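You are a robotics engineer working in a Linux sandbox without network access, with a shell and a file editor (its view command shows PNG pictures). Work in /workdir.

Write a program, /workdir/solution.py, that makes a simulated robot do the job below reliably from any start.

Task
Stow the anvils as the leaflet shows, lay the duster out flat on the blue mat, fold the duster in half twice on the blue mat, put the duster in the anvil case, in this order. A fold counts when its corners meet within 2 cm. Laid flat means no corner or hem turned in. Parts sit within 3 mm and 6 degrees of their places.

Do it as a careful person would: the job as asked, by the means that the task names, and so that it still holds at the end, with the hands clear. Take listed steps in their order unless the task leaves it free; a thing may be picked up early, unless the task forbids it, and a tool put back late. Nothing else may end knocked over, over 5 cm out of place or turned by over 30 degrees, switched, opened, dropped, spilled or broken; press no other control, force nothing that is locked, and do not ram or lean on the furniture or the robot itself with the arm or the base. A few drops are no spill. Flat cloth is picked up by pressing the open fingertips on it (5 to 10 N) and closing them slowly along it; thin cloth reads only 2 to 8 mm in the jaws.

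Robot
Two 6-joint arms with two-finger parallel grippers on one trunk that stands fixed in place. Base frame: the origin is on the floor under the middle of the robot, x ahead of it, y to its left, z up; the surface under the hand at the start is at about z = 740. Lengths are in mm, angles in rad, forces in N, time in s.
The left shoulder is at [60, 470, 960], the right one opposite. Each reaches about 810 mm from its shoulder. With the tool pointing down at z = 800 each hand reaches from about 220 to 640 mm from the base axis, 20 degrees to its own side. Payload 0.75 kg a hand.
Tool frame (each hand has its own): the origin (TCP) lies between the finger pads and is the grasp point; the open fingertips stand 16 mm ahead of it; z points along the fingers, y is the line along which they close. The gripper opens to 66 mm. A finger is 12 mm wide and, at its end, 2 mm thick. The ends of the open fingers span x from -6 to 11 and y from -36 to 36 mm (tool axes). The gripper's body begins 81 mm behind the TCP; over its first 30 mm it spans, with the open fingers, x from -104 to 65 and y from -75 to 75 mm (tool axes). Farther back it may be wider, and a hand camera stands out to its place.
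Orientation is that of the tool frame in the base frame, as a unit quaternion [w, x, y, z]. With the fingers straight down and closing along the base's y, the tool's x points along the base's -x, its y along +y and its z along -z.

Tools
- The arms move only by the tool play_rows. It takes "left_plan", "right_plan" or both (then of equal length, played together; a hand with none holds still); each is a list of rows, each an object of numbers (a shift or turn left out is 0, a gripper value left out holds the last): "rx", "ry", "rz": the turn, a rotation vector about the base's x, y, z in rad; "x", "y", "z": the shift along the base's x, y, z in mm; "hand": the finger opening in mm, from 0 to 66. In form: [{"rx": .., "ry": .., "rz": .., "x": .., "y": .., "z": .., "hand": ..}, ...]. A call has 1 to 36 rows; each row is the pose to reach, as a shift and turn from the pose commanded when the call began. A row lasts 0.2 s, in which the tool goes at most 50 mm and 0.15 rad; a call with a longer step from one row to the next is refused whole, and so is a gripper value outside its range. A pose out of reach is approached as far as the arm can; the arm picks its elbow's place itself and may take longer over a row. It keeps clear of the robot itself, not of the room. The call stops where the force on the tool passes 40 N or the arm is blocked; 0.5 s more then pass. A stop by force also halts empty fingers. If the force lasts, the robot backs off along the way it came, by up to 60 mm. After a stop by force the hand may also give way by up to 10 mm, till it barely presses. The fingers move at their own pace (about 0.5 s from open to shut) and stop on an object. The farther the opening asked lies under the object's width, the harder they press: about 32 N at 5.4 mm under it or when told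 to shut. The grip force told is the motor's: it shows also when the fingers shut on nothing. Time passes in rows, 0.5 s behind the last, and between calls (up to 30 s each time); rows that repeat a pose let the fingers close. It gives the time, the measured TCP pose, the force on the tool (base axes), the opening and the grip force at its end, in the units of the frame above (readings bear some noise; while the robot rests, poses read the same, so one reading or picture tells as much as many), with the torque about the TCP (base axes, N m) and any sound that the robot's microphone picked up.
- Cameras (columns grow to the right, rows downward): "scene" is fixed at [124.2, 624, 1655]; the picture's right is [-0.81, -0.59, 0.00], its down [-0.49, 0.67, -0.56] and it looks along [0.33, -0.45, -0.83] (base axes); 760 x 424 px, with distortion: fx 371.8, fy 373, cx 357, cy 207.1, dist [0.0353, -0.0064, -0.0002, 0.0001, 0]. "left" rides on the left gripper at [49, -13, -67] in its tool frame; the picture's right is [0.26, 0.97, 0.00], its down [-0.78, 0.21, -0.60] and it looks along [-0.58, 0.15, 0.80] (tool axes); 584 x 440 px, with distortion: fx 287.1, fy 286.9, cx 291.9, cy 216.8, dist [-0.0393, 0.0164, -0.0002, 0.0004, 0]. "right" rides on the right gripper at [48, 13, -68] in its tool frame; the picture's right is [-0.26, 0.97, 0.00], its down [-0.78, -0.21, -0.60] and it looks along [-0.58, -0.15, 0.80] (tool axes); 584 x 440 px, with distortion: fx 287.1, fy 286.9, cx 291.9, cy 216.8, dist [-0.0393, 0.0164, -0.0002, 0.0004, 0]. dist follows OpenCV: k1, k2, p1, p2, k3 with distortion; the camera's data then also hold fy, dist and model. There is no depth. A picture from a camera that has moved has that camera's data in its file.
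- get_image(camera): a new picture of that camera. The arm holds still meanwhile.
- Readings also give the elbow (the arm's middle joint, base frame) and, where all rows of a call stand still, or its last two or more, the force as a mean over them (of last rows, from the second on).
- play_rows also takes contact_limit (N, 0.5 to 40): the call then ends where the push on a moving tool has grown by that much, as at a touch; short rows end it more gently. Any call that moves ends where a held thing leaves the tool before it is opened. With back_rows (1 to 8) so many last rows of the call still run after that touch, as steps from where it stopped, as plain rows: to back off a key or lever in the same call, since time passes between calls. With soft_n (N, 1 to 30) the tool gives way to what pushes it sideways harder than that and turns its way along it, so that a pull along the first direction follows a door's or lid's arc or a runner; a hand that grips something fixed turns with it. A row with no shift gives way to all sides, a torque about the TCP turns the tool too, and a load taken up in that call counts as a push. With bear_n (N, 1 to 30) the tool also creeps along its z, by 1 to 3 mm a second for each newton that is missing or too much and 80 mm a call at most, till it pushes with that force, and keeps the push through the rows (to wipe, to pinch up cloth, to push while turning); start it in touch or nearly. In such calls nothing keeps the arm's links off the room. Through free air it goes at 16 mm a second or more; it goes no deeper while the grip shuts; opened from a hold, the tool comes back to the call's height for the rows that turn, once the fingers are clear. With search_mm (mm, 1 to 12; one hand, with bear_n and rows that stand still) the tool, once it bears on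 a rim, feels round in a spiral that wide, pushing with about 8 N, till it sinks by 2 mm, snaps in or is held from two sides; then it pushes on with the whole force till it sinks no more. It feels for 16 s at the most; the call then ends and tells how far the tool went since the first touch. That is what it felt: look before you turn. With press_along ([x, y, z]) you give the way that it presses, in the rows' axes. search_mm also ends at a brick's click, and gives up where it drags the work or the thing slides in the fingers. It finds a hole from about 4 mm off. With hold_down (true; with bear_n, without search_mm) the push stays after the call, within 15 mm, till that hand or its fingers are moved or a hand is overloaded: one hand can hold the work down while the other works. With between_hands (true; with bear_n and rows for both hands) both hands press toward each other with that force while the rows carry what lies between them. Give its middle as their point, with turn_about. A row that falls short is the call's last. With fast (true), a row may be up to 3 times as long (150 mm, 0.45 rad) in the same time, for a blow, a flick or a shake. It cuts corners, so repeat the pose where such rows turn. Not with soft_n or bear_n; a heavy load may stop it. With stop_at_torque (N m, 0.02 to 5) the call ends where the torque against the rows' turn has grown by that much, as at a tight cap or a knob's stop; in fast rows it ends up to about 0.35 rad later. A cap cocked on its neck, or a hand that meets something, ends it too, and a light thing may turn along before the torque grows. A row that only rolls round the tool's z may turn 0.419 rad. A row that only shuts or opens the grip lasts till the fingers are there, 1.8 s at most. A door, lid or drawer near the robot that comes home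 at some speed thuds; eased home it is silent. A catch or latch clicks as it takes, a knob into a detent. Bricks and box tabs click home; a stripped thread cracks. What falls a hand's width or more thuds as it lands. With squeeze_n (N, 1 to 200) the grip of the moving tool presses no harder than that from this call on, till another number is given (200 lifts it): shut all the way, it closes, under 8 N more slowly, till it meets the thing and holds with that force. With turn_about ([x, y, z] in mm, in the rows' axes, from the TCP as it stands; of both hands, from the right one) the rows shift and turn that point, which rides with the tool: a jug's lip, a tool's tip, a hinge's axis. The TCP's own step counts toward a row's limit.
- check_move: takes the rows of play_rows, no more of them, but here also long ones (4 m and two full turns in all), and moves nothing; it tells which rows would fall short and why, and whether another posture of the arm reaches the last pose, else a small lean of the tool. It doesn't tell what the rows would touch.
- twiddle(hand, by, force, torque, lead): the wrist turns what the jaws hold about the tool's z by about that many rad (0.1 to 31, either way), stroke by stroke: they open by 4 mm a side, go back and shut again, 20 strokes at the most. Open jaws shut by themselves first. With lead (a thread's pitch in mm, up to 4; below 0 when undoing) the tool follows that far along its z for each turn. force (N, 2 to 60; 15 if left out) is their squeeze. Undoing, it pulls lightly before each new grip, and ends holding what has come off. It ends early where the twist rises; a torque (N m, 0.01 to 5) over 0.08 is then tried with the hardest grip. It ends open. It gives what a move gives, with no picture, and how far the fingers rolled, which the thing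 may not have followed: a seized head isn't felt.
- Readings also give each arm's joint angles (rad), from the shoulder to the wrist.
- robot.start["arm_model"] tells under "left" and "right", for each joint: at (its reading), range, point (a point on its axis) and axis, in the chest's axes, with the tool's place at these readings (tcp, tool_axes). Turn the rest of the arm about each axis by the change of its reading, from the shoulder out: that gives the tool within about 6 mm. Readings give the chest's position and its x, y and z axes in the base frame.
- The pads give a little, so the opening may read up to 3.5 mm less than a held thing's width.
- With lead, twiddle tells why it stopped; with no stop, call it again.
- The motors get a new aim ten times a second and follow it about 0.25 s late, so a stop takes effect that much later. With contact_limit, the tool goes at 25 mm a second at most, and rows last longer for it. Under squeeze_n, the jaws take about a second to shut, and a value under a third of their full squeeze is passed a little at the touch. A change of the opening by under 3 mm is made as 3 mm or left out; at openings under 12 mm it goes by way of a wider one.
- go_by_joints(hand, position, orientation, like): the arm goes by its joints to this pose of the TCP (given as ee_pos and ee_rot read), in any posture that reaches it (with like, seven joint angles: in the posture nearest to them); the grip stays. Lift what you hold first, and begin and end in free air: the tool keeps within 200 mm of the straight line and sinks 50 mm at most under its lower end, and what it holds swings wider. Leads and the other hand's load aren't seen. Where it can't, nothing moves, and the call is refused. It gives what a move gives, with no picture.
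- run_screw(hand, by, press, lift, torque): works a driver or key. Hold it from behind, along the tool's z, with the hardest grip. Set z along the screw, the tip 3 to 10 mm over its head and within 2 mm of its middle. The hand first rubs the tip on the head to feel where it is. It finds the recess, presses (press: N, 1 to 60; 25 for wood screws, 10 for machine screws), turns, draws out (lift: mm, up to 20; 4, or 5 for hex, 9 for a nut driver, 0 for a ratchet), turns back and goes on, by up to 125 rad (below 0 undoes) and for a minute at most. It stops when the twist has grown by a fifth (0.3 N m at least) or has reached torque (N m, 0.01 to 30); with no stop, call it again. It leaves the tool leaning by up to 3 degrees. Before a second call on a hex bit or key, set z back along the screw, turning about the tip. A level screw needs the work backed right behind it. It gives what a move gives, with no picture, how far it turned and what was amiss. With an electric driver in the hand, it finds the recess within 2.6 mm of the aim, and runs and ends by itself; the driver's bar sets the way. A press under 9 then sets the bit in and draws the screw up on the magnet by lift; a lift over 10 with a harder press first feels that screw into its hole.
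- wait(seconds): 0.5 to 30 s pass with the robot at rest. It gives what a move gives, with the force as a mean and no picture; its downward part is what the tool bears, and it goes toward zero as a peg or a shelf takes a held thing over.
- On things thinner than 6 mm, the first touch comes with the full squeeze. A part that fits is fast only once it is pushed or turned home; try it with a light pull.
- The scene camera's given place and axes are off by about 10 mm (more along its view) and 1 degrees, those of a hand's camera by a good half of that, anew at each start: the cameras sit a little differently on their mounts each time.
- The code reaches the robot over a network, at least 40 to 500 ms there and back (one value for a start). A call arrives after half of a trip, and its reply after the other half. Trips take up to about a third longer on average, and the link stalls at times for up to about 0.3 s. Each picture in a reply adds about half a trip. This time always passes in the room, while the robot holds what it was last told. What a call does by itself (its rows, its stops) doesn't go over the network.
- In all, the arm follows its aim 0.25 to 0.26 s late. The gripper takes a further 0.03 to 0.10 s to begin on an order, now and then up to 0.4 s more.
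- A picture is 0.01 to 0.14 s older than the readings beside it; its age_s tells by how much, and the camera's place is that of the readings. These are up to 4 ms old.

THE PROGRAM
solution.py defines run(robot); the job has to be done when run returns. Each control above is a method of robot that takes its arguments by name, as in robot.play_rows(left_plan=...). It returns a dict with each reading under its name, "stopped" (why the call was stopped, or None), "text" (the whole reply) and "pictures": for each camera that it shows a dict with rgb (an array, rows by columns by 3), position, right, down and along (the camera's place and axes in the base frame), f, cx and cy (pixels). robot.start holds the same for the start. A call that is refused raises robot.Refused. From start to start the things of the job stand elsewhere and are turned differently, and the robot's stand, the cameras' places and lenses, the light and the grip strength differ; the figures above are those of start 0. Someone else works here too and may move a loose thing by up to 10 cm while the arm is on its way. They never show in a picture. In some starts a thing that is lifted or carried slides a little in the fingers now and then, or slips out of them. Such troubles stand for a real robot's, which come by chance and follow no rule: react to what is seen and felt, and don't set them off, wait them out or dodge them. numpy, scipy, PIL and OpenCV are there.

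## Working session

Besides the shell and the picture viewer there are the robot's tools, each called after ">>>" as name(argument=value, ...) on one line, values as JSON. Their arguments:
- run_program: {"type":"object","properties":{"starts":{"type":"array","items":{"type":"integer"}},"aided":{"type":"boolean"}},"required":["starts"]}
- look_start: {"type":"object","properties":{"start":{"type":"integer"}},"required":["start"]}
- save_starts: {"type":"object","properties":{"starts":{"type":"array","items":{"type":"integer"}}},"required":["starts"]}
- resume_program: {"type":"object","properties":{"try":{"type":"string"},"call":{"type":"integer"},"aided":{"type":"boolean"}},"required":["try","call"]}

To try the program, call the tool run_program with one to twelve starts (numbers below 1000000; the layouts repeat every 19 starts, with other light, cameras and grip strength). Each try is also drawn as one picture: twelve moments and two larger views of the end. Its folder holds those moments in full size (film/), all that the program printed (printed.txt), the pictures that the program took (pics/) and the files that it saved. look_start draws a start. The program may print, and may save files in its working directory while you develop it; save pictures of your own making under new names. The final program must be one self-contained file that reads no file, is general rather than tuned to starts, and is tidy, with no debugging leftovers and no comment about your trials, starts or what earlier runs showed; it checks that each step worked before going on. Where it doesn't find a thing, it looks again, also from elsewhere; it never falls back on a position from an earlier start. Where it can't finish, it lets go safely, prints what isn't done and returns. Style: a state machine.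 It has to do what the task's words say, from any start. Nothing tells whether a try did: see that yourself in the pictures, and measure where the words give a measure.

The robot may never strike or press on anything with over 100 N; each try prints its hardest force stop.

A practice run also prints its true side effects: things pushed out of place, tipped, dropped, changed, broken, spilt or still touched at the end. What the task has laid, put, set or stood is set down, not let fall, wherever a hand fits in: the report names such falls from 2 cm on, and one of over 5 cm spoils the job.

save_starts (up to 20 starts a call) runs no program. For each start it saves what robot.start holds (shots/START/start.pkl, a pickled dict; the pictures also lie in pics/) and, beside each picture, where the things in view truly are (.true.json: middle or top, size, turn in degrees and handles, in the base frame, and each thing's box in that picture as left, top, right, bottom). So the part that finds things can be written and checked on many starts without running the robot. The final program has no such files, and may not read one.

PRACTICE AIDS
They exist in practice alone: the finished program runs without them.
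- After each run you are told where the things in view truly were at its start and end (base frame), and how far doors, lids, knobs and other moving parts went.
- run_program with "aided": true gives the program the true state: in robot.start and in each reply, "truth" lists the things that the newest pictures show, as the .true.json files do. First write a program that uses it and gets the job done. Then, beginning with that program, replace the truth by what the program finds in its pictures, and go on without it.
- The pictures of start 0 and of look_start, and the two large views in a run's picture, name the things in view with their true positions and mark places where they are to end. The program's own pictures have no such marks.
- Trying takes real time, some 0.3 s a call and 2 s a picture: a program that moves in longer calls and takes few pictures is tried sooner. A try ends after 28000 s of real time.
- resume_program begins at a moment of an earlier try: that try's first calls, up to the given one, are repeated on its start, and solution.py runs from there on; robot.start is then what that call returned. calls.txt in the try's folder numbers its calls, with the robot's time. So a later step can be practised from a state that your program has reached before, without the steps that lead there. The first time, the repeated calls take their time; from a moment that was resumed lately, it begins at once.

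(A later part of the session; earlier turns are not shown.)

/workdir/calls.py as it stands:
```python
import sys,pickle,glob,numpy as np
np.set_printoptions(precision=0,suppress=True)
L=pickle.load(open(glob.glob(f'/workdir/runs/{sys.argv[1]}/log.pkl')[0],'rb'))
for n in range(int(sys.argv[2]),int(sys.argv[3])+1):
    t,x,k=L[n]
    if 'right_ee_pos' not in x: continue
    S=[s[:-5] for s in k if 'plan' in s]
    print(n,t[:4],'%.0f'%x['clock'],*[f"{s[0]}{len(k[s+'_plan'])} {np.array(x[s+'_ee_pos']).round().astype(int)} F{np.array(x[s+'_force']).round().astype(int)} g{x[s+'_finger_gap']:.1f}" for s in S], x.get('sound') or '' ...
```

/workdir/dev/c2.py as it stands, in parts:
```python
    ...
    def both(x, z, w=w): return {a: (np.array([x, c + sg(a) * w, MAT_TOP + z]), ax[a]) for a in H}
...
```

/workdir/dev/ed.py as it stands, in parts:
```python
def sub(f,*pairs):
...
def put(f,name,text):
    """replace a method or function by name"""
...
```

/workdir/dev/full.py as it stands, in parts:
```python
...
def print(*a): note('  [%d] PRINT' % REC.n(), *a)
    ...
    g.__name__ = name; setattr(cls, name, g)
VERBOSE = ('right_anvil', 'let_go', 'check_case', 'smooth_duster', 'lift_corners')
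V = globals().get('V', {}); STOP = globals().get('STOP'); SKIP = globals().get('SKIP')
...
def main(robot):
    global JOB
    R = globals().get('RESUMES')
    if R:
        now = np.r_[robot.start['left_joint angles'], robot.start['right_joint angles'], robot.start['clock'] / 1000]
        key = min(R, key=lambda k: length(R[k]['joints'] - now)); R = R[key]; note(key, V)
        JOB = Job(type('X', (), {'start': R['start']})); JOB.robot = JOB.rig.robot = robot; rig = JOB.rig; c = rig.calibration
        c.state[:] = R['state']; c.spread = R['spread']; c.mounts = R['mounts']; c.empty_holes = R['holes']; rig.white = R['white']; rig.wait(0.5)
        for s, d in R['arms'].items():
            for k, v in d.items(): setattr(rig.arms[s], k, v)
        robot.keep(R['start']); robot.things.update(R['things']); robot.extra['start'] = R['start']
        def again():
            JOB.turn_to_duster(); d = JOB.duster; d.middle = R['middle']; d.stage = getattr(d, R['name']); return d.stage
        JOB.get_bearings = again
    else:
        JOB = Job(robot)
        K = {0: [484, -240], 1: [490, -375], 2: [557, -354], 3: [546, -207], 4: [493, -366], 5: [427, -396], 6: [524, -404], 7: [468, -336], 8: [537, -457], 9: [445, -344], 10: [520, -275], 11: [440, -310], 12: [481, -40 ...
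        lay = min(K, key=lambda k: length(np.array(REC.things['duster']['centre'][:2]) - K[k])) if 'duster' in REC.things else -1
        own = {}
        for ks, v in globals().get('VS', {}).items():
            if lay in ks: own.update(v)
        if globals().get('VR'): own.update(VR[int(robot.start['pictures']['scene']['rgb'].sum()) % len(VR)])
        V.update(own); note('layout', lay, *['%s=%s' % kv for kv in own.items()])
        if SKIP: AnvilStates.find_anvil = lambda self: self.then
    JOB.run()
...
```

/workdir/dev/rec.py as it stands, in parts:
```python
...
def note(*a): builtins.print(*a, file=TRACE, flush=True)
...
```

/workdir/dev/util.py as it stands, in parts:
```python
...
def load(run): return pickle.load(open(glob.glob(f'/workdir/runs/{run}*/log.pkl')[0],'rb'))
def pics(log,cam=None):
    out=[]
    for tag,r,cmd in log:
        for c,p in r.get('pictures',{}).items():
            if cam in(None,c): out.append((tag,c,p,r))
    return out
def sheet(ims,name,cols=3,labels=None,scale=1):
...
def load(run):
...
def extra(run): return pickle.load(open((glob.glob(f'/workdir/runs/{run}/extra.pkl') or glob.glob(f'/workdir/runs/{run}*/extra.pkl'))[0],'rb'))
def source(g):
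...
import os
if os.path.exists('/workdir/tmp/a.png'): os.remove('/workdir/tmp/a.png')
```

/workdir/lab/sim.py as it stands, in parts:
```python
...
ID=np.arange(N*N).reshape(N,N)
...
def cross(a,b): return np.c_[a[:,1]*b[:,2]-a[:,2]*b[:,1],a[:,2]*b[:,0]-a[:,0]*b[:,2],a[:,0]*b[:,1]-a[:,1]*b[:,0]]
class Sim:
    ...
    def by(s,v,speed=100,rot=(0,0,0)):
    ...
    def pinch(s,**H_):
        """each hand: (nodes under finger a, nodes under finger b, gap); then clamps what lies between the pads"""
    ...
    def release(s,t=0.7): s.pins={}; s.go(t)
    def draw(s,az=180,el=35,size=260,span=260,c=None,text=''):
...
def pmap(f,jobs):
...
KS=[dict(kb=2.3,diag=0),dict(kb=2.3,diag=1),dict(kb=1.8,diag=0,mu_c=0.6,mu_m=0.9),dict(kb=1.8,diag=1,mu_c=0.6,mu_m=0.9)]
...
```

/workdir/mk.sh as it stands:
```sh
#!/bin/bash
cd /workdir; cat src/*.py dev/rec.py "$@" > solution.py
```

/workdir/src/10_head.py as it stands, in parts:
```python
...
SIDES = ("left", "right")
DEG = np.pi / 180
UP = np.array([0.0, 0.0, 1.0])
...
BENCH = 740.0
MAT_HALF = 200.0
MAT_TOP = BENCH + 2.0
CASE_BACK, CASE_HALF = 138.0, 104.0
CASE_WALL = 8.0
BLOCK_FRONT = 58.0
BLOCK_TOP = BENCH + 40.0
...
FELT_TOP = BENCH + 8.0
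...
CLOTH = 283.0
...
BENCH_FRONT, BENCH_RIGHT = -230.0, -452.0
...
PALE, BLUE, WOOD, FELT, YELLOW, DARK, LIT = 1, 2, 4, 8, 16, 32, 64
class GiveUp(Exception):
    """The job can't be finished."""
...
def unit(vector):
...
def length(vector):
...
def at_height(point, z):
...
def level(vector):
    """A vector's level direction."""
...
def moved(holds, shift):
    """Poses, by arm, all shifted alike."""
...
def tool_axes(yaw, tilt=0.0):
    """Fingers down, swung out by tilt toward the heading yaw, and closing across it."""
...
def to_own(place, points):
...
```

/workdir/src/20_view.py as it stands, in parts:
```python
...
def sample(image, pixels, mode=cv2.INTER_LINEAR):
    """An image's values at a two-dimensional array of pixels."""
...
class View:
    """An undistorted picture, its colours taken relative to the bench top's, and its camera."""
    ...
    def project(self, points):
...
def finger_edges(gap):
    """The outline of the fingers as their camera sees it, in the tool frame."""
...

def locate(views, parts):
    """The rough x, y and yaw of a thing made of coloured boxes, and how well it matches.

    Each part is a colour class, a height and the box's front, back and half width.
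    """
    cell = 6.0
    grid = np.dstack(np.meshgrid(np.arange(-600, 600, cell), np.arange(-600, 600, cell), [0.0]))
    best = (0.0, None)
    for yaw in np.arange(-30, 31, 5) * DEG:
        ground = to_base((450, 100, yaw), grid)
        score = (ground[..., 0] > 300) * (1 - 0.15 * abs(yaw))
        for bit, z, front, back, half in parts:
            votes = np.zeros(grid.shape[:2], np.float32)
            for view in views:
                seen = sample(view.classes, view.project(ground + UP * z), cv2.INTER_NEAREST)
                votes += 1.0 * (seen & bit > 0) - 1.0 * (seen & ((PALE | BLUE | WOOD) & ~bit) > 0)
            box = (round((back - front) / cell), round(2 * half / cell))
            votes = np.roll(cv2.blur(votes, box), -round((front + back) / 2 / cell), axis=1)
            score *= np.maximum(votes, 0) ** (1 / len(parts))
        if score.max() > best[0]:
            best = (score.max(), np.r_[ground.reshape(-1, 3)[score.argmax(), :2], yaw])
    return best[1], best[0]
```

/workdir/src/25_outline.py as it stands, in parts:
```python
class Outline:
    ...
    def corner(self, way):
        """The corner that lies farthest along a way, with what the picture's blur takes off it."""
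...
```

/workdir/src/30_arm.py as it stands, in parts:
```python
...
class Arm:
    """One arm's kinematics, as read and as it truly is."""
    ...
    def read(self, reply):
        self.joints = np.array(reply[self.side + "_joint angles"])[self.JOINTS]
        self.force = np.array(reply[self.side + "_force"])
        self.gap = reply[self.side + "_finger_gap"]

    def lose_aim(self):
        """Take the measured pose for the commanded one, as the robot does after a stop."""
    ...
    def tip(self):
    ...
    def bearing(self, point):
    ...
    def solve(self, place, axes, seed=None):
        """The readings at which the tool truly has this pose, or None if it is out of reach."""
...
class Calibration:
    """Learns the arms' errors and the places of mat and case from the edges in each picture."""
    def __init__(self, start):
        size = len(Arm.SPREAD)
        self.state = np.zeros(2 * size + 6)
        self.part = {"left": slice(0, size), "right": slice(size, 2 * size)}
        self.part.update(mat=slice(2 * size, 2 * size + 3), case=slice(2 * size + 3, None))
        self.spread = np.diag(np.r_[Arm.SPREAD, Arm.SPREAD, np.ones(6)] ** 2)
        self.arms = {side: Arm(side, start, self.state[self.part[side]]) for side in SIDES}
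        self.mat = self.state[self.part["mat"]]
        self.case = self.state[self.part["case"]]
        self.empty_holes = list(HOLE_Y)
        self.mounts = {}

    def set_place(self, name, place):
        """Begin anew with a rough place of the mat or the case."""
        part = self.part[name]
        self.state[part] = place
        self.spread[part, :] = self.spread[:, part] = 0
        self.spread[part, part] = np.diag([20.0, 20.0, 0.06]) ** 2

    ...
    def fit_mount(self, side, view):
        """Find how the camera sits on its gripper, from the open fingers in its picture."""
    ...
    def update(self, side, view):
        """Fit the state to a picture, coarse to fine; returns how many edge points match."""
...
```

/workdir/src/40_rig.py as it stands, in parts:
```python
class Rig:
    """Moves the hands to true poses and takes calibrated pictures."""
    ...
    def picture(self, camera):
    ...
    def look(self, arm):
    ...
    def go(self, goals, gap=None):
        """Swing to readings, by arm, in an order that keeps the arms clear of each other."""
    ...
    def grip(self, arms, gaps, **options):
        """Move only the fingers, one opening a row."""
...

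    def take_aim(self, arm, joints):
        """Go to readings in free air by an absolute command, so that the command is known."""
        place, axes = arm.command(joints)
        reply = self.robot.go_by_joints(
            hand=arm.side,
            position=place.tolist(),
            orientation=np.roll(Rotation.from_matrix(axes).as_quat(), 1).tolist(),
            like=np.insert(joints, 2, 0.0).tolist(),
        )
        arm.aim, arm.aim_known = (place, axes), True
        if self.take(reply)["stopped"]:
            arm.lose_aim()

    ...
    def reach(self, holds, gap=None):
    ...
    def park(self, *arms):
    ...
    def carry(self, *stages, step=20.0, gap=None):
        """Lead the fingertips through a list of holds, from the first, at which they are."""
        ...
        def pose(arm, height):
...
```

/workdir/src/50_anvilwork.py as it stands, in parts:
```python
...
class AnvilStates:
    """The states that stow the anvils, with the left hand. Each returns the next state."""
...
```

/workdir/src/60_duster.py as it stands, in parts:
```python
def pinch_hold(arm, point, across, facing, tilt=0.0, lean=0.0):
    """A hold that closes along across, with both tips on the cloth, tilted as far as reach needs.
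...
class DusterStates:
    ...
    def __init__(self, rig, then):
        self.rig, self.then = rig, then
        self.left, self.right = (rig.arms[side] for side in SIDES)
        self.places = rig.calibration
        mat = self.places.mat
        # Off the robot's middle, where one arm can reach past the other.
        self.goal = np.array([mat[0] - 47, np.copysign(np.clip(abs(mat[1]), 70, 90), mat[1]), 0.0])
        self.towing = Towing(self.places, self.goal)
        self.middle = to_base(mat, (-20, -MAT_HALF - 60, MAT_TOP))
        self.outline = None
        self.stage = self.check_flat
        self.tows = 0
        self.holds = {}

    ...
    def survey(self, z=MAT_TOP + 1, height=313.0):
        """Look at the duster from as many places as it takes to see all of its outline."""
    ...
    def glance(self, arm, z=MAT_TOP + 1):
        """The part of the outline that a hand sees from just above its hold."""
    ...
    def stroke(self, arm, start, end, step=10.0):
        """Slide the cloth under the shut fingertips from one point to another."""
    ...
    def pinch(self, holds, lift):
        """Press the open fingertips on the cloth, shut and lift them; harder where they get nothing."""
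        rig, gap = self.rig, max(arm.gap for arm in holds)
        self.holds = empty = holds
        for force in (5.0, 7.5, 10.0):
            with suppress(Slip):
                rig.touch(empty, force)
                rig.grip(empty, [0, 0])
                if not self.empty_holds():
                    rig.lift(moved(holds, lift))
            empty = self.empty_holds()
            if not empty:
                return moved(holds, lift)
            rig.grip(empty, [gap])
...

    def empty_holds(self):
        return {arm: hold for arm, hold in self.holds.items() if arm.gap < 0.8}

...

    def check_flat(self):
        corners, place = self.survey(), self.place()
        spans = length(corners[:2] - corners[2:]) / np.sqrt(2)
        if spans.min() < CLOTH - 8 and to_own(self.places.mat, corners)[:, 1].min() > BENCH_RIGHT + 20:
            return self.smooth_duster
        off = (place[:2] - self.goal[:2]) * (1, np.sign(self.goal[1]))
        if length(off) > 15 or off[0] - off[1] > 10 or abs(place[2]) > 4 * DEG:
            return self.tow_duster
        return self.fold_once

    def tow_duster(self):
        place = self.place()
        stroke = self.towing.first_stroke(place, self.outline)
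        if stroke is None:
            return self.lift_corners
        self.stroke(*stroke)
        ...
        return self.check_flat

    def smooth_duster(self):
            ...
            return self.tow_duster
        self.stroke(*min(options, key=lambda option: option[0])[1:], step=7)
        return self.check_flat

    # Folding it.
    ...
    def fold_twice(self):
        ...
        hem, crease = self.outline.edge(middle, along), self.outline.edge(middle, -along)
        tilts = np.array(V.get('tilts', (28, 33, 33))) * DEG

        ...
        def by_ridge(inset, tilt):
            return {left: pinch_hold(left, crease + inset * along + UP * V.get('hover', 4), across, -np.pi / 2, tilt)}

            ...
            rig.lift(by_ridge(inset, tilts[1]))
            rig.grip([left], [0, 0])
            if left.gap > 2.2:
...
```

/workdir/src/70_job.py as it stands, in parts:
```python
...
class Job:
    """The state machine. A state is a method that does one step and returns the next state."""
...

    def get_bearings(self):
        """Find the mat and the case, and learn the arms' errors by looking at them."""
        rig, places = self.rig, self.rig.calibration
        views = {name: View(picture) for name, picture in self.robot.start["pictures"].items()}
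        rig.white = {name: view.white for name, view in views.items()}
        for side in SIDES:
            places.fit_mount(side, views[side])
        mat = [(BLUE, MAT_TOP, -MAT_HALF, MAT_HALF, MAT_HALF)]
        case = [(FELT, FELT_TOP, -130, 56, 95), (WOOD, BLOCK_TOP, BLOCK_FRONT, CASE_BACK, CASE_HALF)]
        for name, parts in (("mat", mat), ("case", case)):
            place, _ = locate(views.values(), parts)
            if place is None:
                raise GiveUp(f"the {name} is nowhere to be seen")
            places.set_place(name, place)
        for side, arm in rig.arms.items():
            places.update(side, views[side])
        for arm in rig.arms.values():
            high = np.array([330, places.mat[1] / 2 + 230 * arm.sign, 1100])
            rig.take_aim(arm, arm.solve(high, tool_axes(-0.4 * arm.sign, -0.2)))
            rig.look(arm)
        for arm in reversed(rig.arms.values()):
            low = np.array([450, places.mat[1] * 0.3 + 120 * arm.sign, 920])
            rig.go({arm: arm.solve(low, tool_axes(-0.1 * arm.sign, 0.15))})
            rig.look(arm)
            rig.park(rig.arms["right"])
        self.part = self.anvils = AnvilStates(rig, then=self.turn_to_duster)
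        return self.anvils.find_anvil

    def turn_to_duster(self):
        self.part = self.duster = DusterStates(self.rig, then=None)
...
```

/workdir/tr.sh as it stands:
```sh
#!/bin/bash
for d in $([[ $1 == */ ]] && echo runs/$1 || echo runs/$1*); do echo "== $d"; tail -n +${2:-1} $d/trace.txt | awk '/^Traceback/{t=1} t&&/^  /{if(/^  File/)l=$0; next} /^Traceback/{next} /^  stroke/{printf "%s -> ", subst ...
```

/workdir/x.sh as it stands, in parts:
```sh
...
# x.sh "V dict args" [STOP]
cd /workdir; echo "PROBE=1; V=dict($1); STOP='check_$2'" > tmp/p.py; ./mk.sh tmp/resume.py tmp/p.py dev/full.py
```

```bash
cd /workdir; cat > tmp/q.py <<'E'
import sys; sys.path.insert(0,'/workdir/dev')
from util import *
source(globals())
for d in sorted(glob.glob('/workdir/runs/051*'))+sorted(glob.glob('/workdir/runs/049*')):
    d=d.split('/')[-1]; L=pickle.load(open(f'/workdir/runs/{d}/log.pkl','rb')); X=extra(d)
    c=Calibration(L[0][1]); o={s:[] for s in SIDES}
    for n,(t,r,k) in enumerate(L):
        for s in SIDES:
            p=k.get(s+'_plan')
            if p and len(p)==2 and p[-1].get('hand')==0 and r[s+'_force'][2]>4:
                c.state[:]=X[max(k for k in X if isinstance(k,int) and k<n)]['state']; A=c.arms[s]; A.read([x for x in L[:n] if 'clock' in x[1] and s+'_force' in x[1]][-1][1]); o[s].append(A.tip()[2]-5*abs(A.pose()[1][2,0])-742)
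    m=[X[k] for k in X if isinstance(k,str) and k.startswith('check_')][0]['mounts']
    print(d[9:],np.array(o['left']),np.array(o['right']),L[0][1]['chest position'][2],m['left'][0],m['right'][0])
E
python tmp/q.py | sed 's/\. / /g; s/  */ /g'
```

```text
12 [2.] [1.7 2.7 2.3] 960.1 [ 47.8 -10.7 -62.8] [ 53.6 12.7 -65.9]
14 [2.5 4.6] [1.9 1.9 3.6] 960.2 [ 49.6 -16.5 -72.3] [ 54.4 14.3 -73.9]
16 [1.6] [2.3 2.3] 960.1 [ 44.7 -21.8 -62 ] [ 41.5 10.5 -63.2]
22 [2.7 5.2] [3 2.8] 960.0 [ 48.2 -14.1 -63.9] [ 57.8 15.3 -76.1]
24 [3.2] [2.2 2.3] 960.1 [ 50.7 -12 -67.2] [ 43.1 14.3 -63.9]
25 [2.4 4.6] [0.9 1.9 1.8 1.5] 960.0 [ 48 -15.5 -67.1] [ 41.6 10.6 -60.9]
3 [-2.7] [2.7 2.1] 960.1 [ 38.8 -10.1 -63.6] [ 43.9 12.7 -63.3]
31 [3.7] [2.5 1.6] 960.1 [ 43.4 -10.4 -68.3] [ 48.3 11.4 -67.7]
33 [2.4 5.5] [1.8 2.6] 960.0 [ 54.5 -10 -79.6] [ 42.6 12.5 -64.1]
35 [1.6 4.8] [2.2 1.6] 960.1 [ 41.7 -17 -69.9] [ 46.1 13.2 -67.8]
5 [2.4] [3.3 2.7] 959.8 [ 43.5 -13.8 -66.3] [ 50.5 12.5 -71 ]
6 [3.4 5.5] [1.2 1.4] 960.2 [ 49.7 -11.6 -70.5] [ 42.8 13.7 -73 ]
0 [2.6] [3.1 1.9] 959.9 [ 42.4 -10.6 -71.3] [ 47.3 12.5 -62.3]
11 [1.7 4.9] [2.6 3.1] 960.0 [ 47.9 -15.9 -65 ] [ 50.5 12.6 -67.7]
12 [3 3.4] [2.2 1.7 2.4] 960.1 [ 47.8 -10.7 -62.8] [ 53.6 12.7 -65.9]
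13 [2.] [1.9 1.8] 959.8 [ 43.3 -13.5 -63.5] [ 49.6 12.5 -68.1]
14 [2.9 5.7] [0.8 1.9] 960.2 [ 49.6 -16.5 -72.3] [ 54.4 14.3 -73.9]
16 [0.4] [2 1.8] 960.1 [ 44.7 -21.8 -62 ] [ 41.5 10.5 -63.2]
17 [0.4] [1.3 2.7 1 2.5] 960.0 [ 54.3 -16.9 -65.2] [ 48.8 13.5 -70.1]
2 [2.] [2.5 2.1 2.5] 959.9 [ 46.5 -15.5 -75.6] [ 46.2 12.3 -60.4]
3 [-3 5.] [2.6 2 ] 960.1 [ 38.8 -10.1 -63.6] [ 43.9 12.7 -63.3]
5 [2.9] [1.5 2.6] 959.8 [ 43.5 -13.8 -66.3] [ 50.5 12.5 -71 ]
6 [1.5 5 ] [1.3 1.7] 960.2 [ 49.7 -11.6 -70.5] [ 42.8 13.7 -73 ]
9 [0.9] [2 2.3 2.9] 960.1 [ 48 -14.4 -69.6] [ 43.4 16.2 -60.1]
```

```bash
cd /workdir; cat > tmp/q.py <<'E'
import sys; sys.path.insert(0,'/workdir/dev')
from util import *
source(globals())
D=pickle.load(open('/workdir/tmp/bear.pkl','rb')); ims=[]
for s,L in D.items():
  for side in SIDES:
    o=[]; w=None
    for t,r,k in L:
        if side in r.get('pictures',{}):
            c=Calibration(L[0][1])
            c.arms[side].read([x[1] for x in L[:[id(y[1]) for y in L].index(id(r))+1] if 'left_force' in x[1]][-1])
            v=View(r['pictures'][side],w); w=v.white; c.fit_mount(side,v); o.append(np.r_[c.mounts[side][0],100*c.mounts[side][2]])
            if s=='3' and side=='left':
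                v.place,v.axes=c.mounts[side][:2]; im=np.uint8(np.clip(200*np.sqrt(v.colour),0,255)).copy()
                for p in v.project(finger_edges(65.9).points): cv2.circle(im,tuple(p.round().astype(int).tolist()),1,(255,0,0),-1)
                ims.append(im[100:330])
    o=np.array(o)
    if np.ptp(o[:,:3],axis=0).max()>1.0: print(s,side,*o)
sheet(ims,'/workdir/tmp/a.png',3,None,0.9)
E
python tmp/q.py | sed 's/\. / /g; s/  */ /g'
```

```text
3 left [ 38.8 -10.1 -63.6 64.1] [ 37.6 -7.8 -59 89.8] [ 37.7 -7.6 -59 95.3]
```

View /workdir/tmp/a.png

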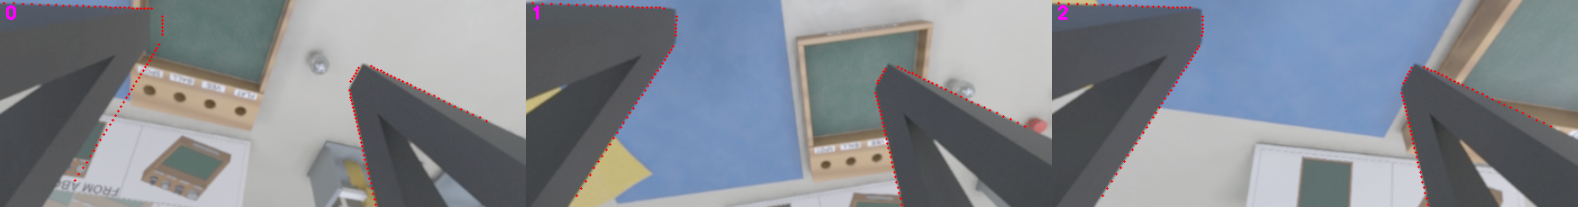

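```bash
cd /workdir; ls runs | grep -E "start(1|20)$" | tail -3; ./tr.sh 049_start17/ | head -6; ./tr.sh 049_start2/ | head -5;  python calls.py 044_start1 14 32 | cut -c1-90; python show.py 0.62 4 044_start1:9:34:right 049_start17:9:30:right
```

```text
037_start1
043_start1
044_start1
== runs/049_start17/
layout 17 tent=42 crease=30 gap=46
9 flat [382 336] 61.5 [497 -342] -11 t1 
14 lift_corners check_flat
22 flat [393 363] 72.7 [445 -308] -22 t5 
r [-36 121] 120@63 c41 -> 33 flat [393 397] 75.3 [485 -218] -31 t5 
== runs/049_start2/
layout 2 tent=35 crease=40 gap=40
9 flat [390 357] 70.0 [549 -338] -6 t0 
r [-132 133] 150@77 c63 -> [17] PRINT Hitch in tow_duster: stopped in row 18 (right hand): the force on the tool passed its limit at 40 N (the reading
17 let_go check_flat
15 play 23 r14 [ 593 -252  815] F[-16  -7   2] g39.9 
17 play 26 r8 [ 591 -251  758] F[-19  -8   9] g39.5 
18 play 27 r2 [ 592 -250  758] F[-14  -6   7] g2.3 
20 play 30 r12 [ 582 -187  761] F[-16  -9   3] g2.3 
21 play 31 r1 [ 582 -185  760] F[16  8  5] g56.2 
22 play 33 r6 [ 582 -185  828] F[22 11 -2] g56.6 
23 play 36 r12 [ 374 -267  816] F[ 8  4 -4] g40.7 
25 play 39 r9 [ 373 -248  759] F[-4 -4  4] g40.3 
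26 play 40 r1 [ 373 -248  758] F[-3 -2  9] g40.3 
27 play 41 r2 [ 375 -248  758] F[-3 -2 11] g2.3 
29 play 45 r17 [ 331 -144  765] F[-5 -6  3] g2.3 
30 play 46 r1 [ 330 -143  765] F[-4 -3  3] g56.2 
31 play 48 r6 [ 330 -143  826] F[ 0  0 -7] g56.2 
32 play 51 r11 [ 342 -277 1071] F[ 2  1 -4] g66.1 
```

View /workdir/tmp/a.png

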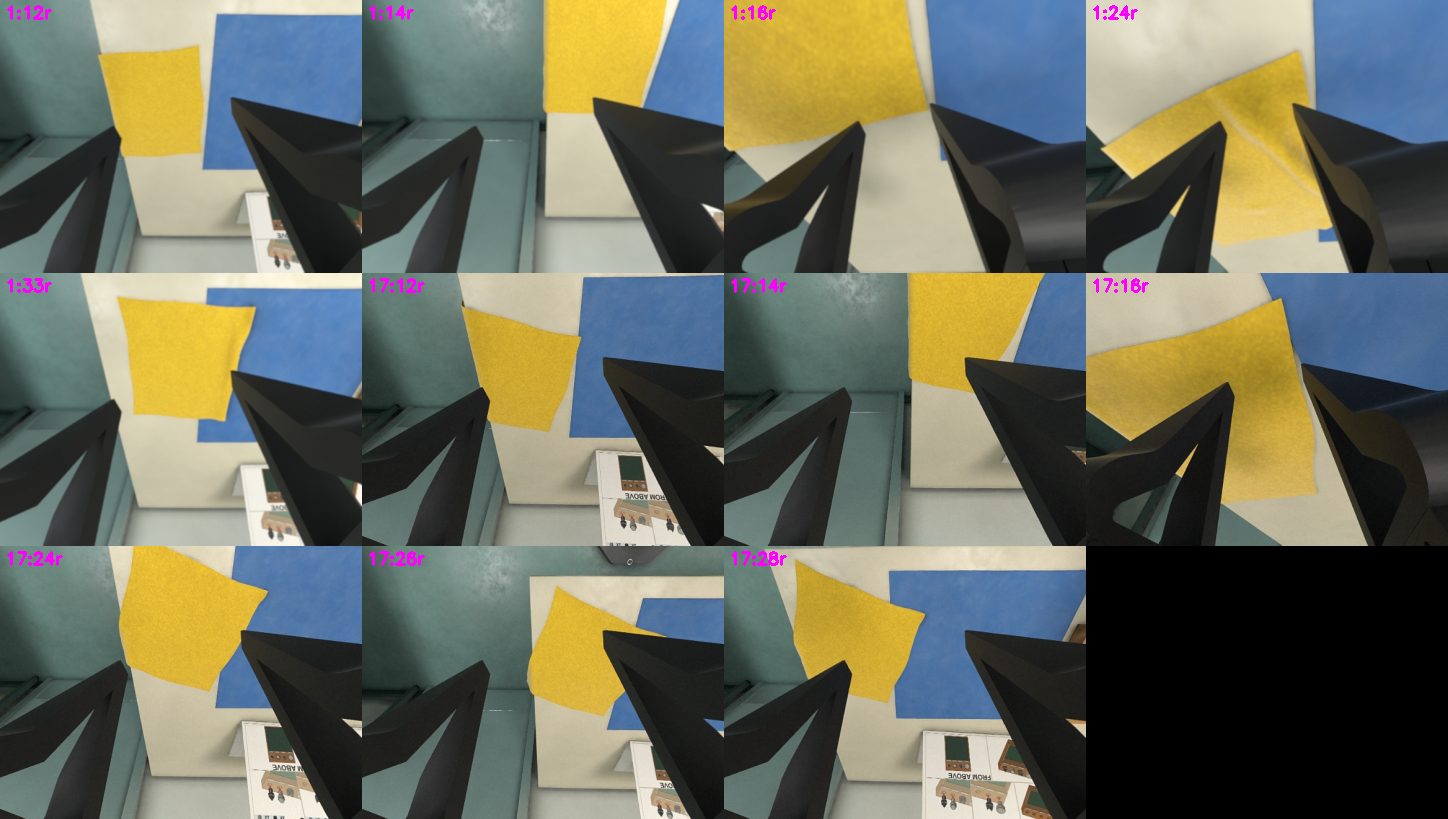

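```bash
cd /workdir; cat lab/t7.py | head -30; cat > lab/t11.py <<'E'
from sim import *
def job(a):
    k,mode=a; s=Sim(**k); EDGE=140+20
    s.boxes=[(np.array([-205,EDGE,-30.]),np.array([195,EDGE+400,2.0]))]
    def lift(a,b,path):
        s.pinch(r=(a,b,1.4))
        for p in path: s.by(p,60)
        s.release(0.4)
    def arc(v,h=28): v=np.array([*v,0.]); return [(0,5,h),0.6*v-(0,5,0),0.4*v-UP*(h-8)]
    if mode=='now':
        lift(ID[18,18],ID[18,20],arc((-11,75))); lift(ID[2,18],ID[2,20],arc((-38,95)))
    if mode=='perp2':
        lift(ID[18,19],ID[20,19],arc((-11,75))); lift(ID[0,19],ID[2,19],arc((-38,95)))
    if mode=='perp1': lift(ID[0,19],ID[2,19],arc((-38,110)))
    if mode=='perp1hi': lift(ID[0,19],ID[2,19],[(15,-5,70),(-20,70,-10),(-25,70,-52)])
    if mode=='mid': lift(ID[9,19],ID[11,19],arc((0,70),45))
    if mode=='prog':
        lift(ID[1,19],ID[3,19],arc((0,38))); lift(ID[17,19],ID[19,19],arc((0,45)))
    P=s.P(); return s.draw(180,80,200,420,text='%s %d'%(mode,(P[:,20,1]-P[:,18,1]).min()))
M=['now','perp2','perp1','perp1hi','mid','prog']
sheet(pmap(job,[(k,m) for k in KS for m in M]),6)
E
cd lab; time python t11.py
```

```text
from sim import *
def f(a):
    (h,r,gap,rot,pull),k=a; s=first(**KS[k]); ims=[]; dx=(1,2,0,1)[k]
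    s.pinch(r=(ID[9,[0,20]],ID[11,[0,20]],4.2)); yc=s.P()[10,:,1].max(); p0=s.pose['r']; s.by((0,h*h/280,h),60); s.go(0.3)
    n=s.clamp('l',np.array([p0[0][0]+dx,yc-r,5]),tool_axes(-np.pi/2,38*DEG),gap); pl=s.pose['l']
    s.go(0.6,l=(pl[0]+(0,pull,h+10),tool_axes(-np.pi/2,(38-rot)*DEG)),r=(p0[0]+UP*(h+10),p0[1]))
    s.by((0,0,130-h),130); s.go(0.5); ims.append(s.draw(180,-80,text=a)); sweep(s,(1,0,0),S2); s.release(); ims.append(s.draw(180,-89)); say(a,sum(j<10 for i,j in n),sum(j>10 for i,j in n),*result(s)); return ims
P=[(42,32,42,0,0),(42,32,42,24,0),(42,32,42,24,6),(42,32,42,0,6)]
sheet(small(pmap(f,[(p,k) for p in P for k in range(4)]),160),8)
real	0m28.583s
user	0m54.885s
sys	0m0.143s
```

View /workdir/tmp/a.png

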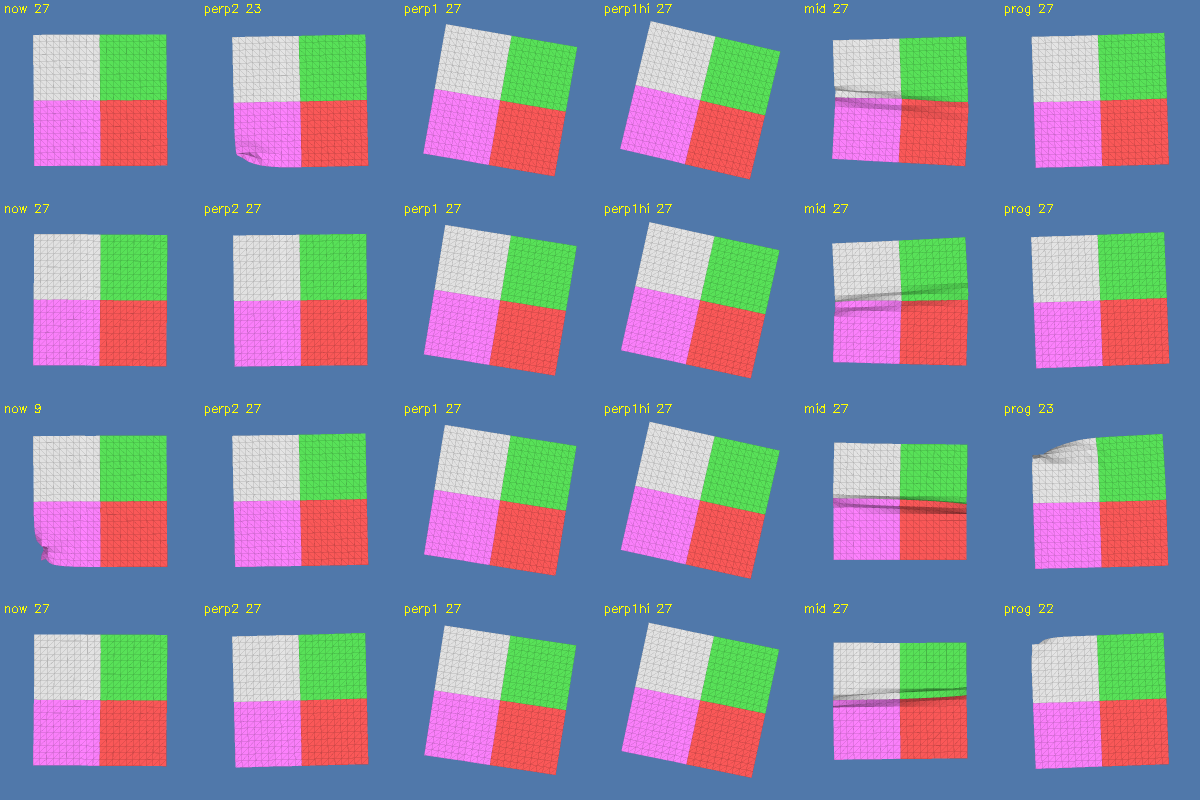

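```bash
cd /workdir; cat > tmp/q.py <<'E'
import json,glob,numpy as np
for s in range(19):
    T={}
    for f in glob.glob(f'/workdir/shots/{s}/**/*.true.json',recursive=True):
        j=json.load(open(f)); 
        for o in (j if isinstance(j,list) else j.get('things',[])): T.setdefault(o['name'],{}).update(o)
    c=np.array(T['duster']['own_corners'])[:,:2]-T['blue mat']['top'][:2]
    print(s,'A',(c[3]+[0,200]).round(),'B',(c[2]+[0,200]).round(),end='; ')
E
python tmp/q.py | sed 's/\. / /g; s/  */ /g'; echo; cat dev/ed.py; python calls.py 049_start2 14 18 | cut -c1-200; ./tr.sh 043_start1/ | head -6
```

```text
0 A [-95 108.] B [173 24.]; 1 A [-147 -30.] B [134 -7.]; 2 A [-51 23.] B [228 -12.]; 3 A [-124 -14.] B [133 100.]; 4 A [-104 18.] B [173 -37.]; 5 A [-201 64.] B [80 69.]; 6 A [-46 98.] B [217 1.]; 7 A [-179 1.] B [99 46.]; 8 A [-124 -45.] B [145 39.]; 9 A [-168 30.] B [112 4.]; 10 A [-123 67.] B [156 104.]; 11 A [-160 23.] B [117 -27.]; 12 A [-144 55.] B [138 52.]; 13 A [-33 18.] B [233 -76.]; 14 A [-17 78.] B [247 -19.]; 15 A [-141 104.] B [128 19.]; 16 A [-117 76.] B [160 29.]; 17 A [-95 6.] B [179 -61.]; 18 A [-92 64.] B [164 -55.]; 
def sub(f,*pairs):
    import glob; f=(glob.glob('/workdir/src/'+f+'*') or [f])[0]
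    s=open(f).read()
    for a,b in zip(pairs[::2],pairs[1::2]):
        assert a in s,(f,a); s=s.replace(a,b)
    open(f,'w').write(s)
def put(f,name,text):
    """replace a method or function by name"""
    import glob,re; f=(glob.glob('/workdir/src/'+f+'*') or [f])[0]; s=open(f).read()
    m=re.search(r'^( *)def '+name+r'\(.*?\n(?=\n+ {0,%d}\S|\n*\Z)'%(len(re.search(r'^( *)def '+name+r'\(',s,re.M).group(1))),s,re.M|re.S)
    open(f,'w').write(s[:m.start()]+text.strip('\n')+'\n'*bool(text)+s[m.end()+(not text):])
15 play 30 r14 [ 443 -208  806] F[0 0 3] g0.0 
16 play 33 r7 [ 442 -208  760] F[ 0 -1  7] g0.0 
17 play 37 r19 [484 -68 758] F[10 10  0] g0.0 
18 play 40 r6 [488 -65 835] F[ 1  2 -5] g0.0 
== runs/043_start1/
layout 1
9 flat [230 281 211 275] [350 359] 62.3 [485 -355] 1 top 1 
 pinched 66.1 [-224 -220 -69] [56 -222 -32] [26 11 -1] [-249 2 -1]
14 lift_corner check_flat
25 flat [259 265 264 284] [388 369] 67.7 [516 -306] 23 top 23 
```

```bash
cd /workdir; cp -r src tmp/src_051; cat > tmp/e.py <<'E'
import sys; sys.path.insert(0,'/workdir/dev')
from ed import *
put('70','get_bearings','''
    def get_bearings(self):
        """Find the mat and the case, and learn the arms' errors by looking at them."""
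        rig, places = self.rig, self.rig.calibration
        left, right = rig.arms.values()

        def overview(arm, y):
            point = np.array([330, y, 1100])
            rig.take_aim(arm, arm.solve(point, tool_axes(-0.4 * arm.sign, -0.2)))
            view = rig.picture(arm.side)
            for each in (View(self.robot.start["pictures"][arm.side], view.white), view):
                places.fit_mount(arm.side, each)
            return view

        from_right = overview(right, -240)
        for y in (220, 100, 340):
            if places.begin(left.side, overview(left, y)):
                break
        else:
            raise GiveUp("the mat and the case are nowhere to be seen")
        places.update(right.side, from_right)
        for arm in (right, left):
            low = np.array([450, places.mat[1] * 0.3 + 120 * arm.sign, 920])
            rig.go({arm: arm.solve(low, tool_axes(-0.1 * arm.sign, 0.15))})
            rig.look(arm)
            rig.park(right)
        self.part = self.anvils = AnvilStates(rig, then=self.turn_to_duster)
        return self.anvils.find_anvil
''')
put('30','set_place','''
    def begin(self, side, view):
        """Begin anew from a picture of the mat and the case; returns whether it shows both."""
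        self.state[:] = 0
        self.spread = np.diag(np.r_[Arm.SPREAD, Arm.SPREAD, [20.0, 20.0, 0.06] * 2] ** 2)
        tray = FELT, FELT_TOP, CASE_WALL - CASE_BACK, BLOCK_FRONT, CASE_HALF - CASE_WALL
        block = WOOD, BLOCK_TOP, BLOCK_FRONT, CASE_BACK, CASE_HALF
        self.mat[:], mat_score = locate(view, [(BLUE, MAT_TOP, -MAT_HALF, MAT_HALF, MAT_HALF)])
        self.case[:], case_score = locate(view, [tray, block])
        return mat_score > 0.2 and case_score > 0.45 and self.update(side, view) > 200
''')
sub('30','''        self.spread = np.diag(np.r_[Arm.SPREAD, Arm.SPREAD, np.ones(6)] ** 2)
''','''        self.spread = None
''','''        self.gap = reply[self.side + "_finger_gap"]
''','''        self.gap = reply[self.side + "_finger_gap"]
        self.squeeze = reply[self.side + "_grasp_force"]
''')
sub('20','def locate(views, parts):','def locate(view, parts):','best = (0.0, None)','best = (0.0, np.zeros(3))','''            votes = np.zeros(grid.shape[:2], np.float32)
            for view in views:
                seen = sample(view.classes, view.project(ground + UP * z), cv2.INTER_NEAREST)
                votes += 1.0 * (seen & bit > 0) - 1.0 * (seen & ((PALE | BLUE | WOOD) & ~bit) > 0)
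''','''            seen = sample(view.classes, view.project(ground + UP * z), cv2.INTER_NEAREST)
            votes = 1.0 * (seen & bit > 0) - 1.0 * (seen & ((PALE | BLUE | WOOD) & ~bit) > 0)
''')
sub('40','''    def take_aim(''','''    def shut(self, arms):
        """Shut the fingers, and once more where what they hold has given way."""
        self.grip(arms, [0, 0])
        slack = [arm for arm in arms if arm.squeeze < 12]
        if slack:
            self.grip(slack, [0, 0])

    def take_aim(''')
put('60','lift_corners','''
    def lift_corner(self):
        """Carry the near left corner over the mat's edge, so that the hem follows at a slant."""
        arm, (far, near) = self.right, self.outline.corners()[:2]
        along = level(far - near)
        inward = unit(along + np.cross(along, UP))
        shift = (75 - to_own(self.places.mat, near)[1] - MAT_HALF) * np.array([-0.4, 1, 0])
        across = along if V.get('perp', 1) else inward

        def hold(corner):
            point = at_height(corner + V.get('corner', 20) * inward, BENCH + 1)
            return {arm: pinch_hold(arm, point, across, arm.bearing(point))}

        self.rig.reach(moved(hold(near), UP * 60), 36)
        holds = hold(self.glance(arm).corner(-inward))
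        lifted = self.pinch(holds, np.array([0, 10, V.get('up', 40)]))
        path = 0.6 * shift + UP * V.get('up', 40), shift + UP * 8
        self.rig.carry(lifted, *(moved(holds, by) for by in path), step=10)
        self.release(46)
        self.middle = self.middle + shift / 2
        return self.check_flat
''')
sub('60','self.lift_corners','self.lift_corner','rig.grip(empty, [0, 0])','rig.shut(empty)','if arm.gap < 0.8}','if arm.gap < 0.8 or arm.squeeze < 1.5}',
'rig.grip([left], [0, 0])','rig.shut([left])',
"crease + inset * along + UP","crease + V.get('lshift', 0) * across + inset * along + UP",
"V.get('tilts', (28, 33, 33))","V.get('tilts', (38, 41, 22))",
'''        if spans.min() < CLOTH - 8 and''','''        if spans.min() < CLOTH - min(5.5 + self.smoothed, 9) and''',
'self.tows = 0','self.smoothed = 0',
'''        self.stroke(*min(options, key=lambda option: option[0])[1:], step=7)
''','''        self.stroke(*min(options, key=lambda option: option[0])[1:], step=7)
        self.smoothed += 1
''')
put('60','check_flat','''
    def check_flat(self):
        corners, place = self.survey(), self.place()
        off = (place[:2] - self.goal[:2]) * (1, np.sign(self.goal[1]))
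        there = length(off) < 15 and off[0] - off[1] < 10 and abs(place[2]) < 4 * DEG
        short = CLOTH - length(corners[:2] - corners[2:]).min() / np.sqrt(2)
        on_bench = to_own(self.places.mat, corners)[:, 1].min() > BENCH_RIGHT + 20
        if on_bench and short > (5.5 if there and not self.smoothed else 8):
            self.smoothed = there
            return self.smooth_duster
        return self.fold_once if there else self.tow_duster
''')
sub('60','        self.smoothed += 1\n','','self.smoothed = 0','self.smoothed = False')
sub('dev/full.py',"'lift_corners'","'lift_corner'")
open('dev/full.py','a').write('''
def _shut2(self, arms):
    self.grip(arms, [0, 0]); slack = {a: (a.gap, a.squeeze) for a in arms if a.squeeze < 12}
    if slack: self.grip(slack, [0, 0]); note('  again', *['%s%.1f/%.0f>%.1f/%.0f' % (a.side[0], *slack[a], a.gap, a.squeeze) for a in slack])
Rig.shut = _shut2
''')
E
python tmp/e.py; cat dev/rec.py | head -71
```

```text
import builtins, pickle, time, traceback
np.set_printoptions(suppress=True, linewidth=200, precision=1)
TRACE = open('trace.txt', 'w')
def note(*a): builtins.print(*a, file=TRACE, flush=True)
class Recorder:
    def __init__(s, robot):
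        s._r = robot; s.start = robot.start; s.Refused = robot.Refused; s.last = robot.start
        s.log = [('start', s.pack(robot.start), {})]; s.extra = {}; s.things = {}; s.keep(robot.start)
    def keep(s, r):
        for t in r.get('truth') or []: s.things[t['name']] = t
    def pack(s, r):
        r = dict(r)
        r['pictures'] = {c: {**p, 'rgb': cv2.imencode('.png', p['rgb'])[1]} for c, p in r.get('pictures', {}).items()}
        return r
    def __getattr__(s, name):
        def call(**kw):
            r = getattr(s._r, name)(**kw); s.last = r; s.keep(r)
            s.log.append((name, s.pack(r), kw))
            odd = [l for l in r['text'].split('\n') if not l.startswith(('left_', 'right_', 'chest', 'clock', 'taken', 'stops so far')) and 'joints allow' not in l]
            if odd and not r['stopped']: note('  [%d]' % (len(s.log) - 1), name, r['stopped'] or odd)
            return r
        return call
    def n(s): return len(s.log) - 1
    def save(s):
        pickle.dump(s.log, open('log.pkl', 'wb')); pickle.dump(s.extra, open('extra.pkl', 'wb'))
REC = None
_update = Calibration.update
def _update2(self, side, view, *a, **k):
    m = _update(self, side, view, *a, **k)
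    REC.extra[REC.n()] = dict(side=side, place=view.place, axes=view.axes, tool=view.tool, white=view.white, gap=self.arms[side].gap, matched=m,
                              state=self.state.copy(), spread=self.spread.copy(), mounts=dict(self.mounts), joints=self.arms[side].joints.copy(), holes=list(self.empty_holes),
                              arms={s: dict(aim=a.aim, goal=a.goal.copy(), way=a.way.copy(), aim_known=a.aim_known) for s, a in self.arms.items()})
    return m
Calibration.update = _update2
def run(robot):
    global REC
    REC = Recorder(robot); t = time.time()
    try: main(REC)
    except Exception: note(traceback.format_exc()); builtins.print(traceback.format_exc()[-40:])
    finally: REC.save()
def _box(x, y, z): return np.array(np.meshgrid(*[np.linspace(*v, 1 + int(np.ceil((v[1] - v[0]) / 14))) for v in (x, y, z)])).reshape(3, -1).T
def body(arm, q, gap):
    p, ax, pv, al = arm.true_chain(q); cy = -13 if arm.side == 'left' else 13
    own = [_box((-35, 35), (-52, 52), (-135, -78)), _box((-104, -35), (-22, 22), (-135, -96)), _box((33, 65), (cy - 16, cy + 16), (-92, -60)), _box((-30, 30), (-30, 30), (-215, -135))]
    own += [np.linspace((4, s * gap / 2, 16), (x, s * (gap / 2 + 42), -78), 8) for s in (-1, 1) for x in (-36, 15)]
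    P = np.vstack(own) @ ax.T + p; F = np.vstack([np.linspace(pv[2], pv[4], 14), np.linspace(pv[1], pv[2], 8)[3:]])
    return np.vstack([P, F]), np.r_[np.zeros(len(P)), np.full(len(F), 36)]
def boxdist(P, lo, hi): return length(np.maximum(0, np.maximum(np.array(lo) - P, P - np.array(hi))))
def clearance(cal, Q, gaps):
    from scipy.spatial.distance import cdist
    B = {s: body(a, Q[s], gaps[s]) for s, a in cal.arms.items()}
    out = {'arms': (cdist(B['left'][0], B['right'][0]) - B['left'][1][:, None] - B['right'][1]).min()}
    for s, (P, r) in B.items():
        out[s + ' platform'] = (boxdist(P, (-300, -700, 0), (200, 700, 830)) - r).min(); O = to_own(cal.case, P)
        out[s + ' case'] = min((boxdist(O, lo, hi) - r).min() for lo, hi in (((-138, -104, 0), (-130, 104, 776)), ((-138, -104, 0), (138, -96, 776)), ((-138, 96, 0), (138, 104, 776)), ((58, -104, 0), (138, 104, 780))))
        out[s + ' leaflet'] = (705 + 0.3 * (P[:, 2] - 740) - P[:, 0] - r).min()
    return out
_play = Rig.play
def _play2(self, paths, gaps=None, **k):
    worst = {}; n = len(next(iter(paths.values())))
    for i in range(n):
        Q = {s: paths[a][i] if a in paths else a.joints for s, a in self.arms.items()}
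        G = {s: max(a.gap, np.max(gaps)) if a in paths and gaps is not None else a.gap for s, a in self.arms.items()}
        for key, v in clearance(self.calibration, Q, G).items(): worst[key] = min(v, worst.get(key, 999))
    bad = {key: round(v) for key, v in worst.items() if v < (0.5 if 'case' in key and JOB.duster is None else 10 if 'platform' not in key else 0)}
    if bad and bad != getattr(self, 'bad', 0): note('  [%d] CLOSE' % (REC.n() + 1), bad)
    self.bad = bad
    return _play(self, paths, gaps, **k)
Rig.play = _play2
```

```bash
cd /workdir; cat > tmp/e.py <<'E'
import sys; sys.path.insert(0,'/workdir/dev')
from ed import *
sub('70','''            for each in (View(self.robot.start["pictures"][arm.side], view.white), view):
                places.fit_mount(arm.side, each)
            return view

''','''            places.fit_mount(arm.side, view)
            return view

        for side in SIDES:
            places.fit_mount(side, View(self.robot.start["pictures"][side]))
''')
E
python tmp/e.py; cat > tmp/p.py <<'E'
SKIP=1; PROBE=1; V=dict(film=1)
VR=[dict(lshift=s,perp=p) for s in (3,6,9) for p in (0,1)]
E
./mk.sh tmp/p.py dev/full.py; cat > dev/dry.py <<'E'
# replays a log's replies to catch plain errors in the first steps
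import sys; sys.path.insert(0,'/workdir/dev')
from util import *
source(globals()); V={}
L=load('051_start22')
class R:
    Refused=ValueError; start=L[0][1]; n=0
    def go_by_joints(s,hand,**k):
        r=dict(L[3][1]); return r
    def get_image(s,camera): return L[2 if camera=='left' else 4][1]
    def play_rows(s,**k): print(J.rig.calibration.state[-6:]); sys.exit()
J=Job(R()); J.get_bearings()
E
python dev/dry.py
```

```text
[482.9  70.9  -0.  530.3 390.9  -0. ]
```

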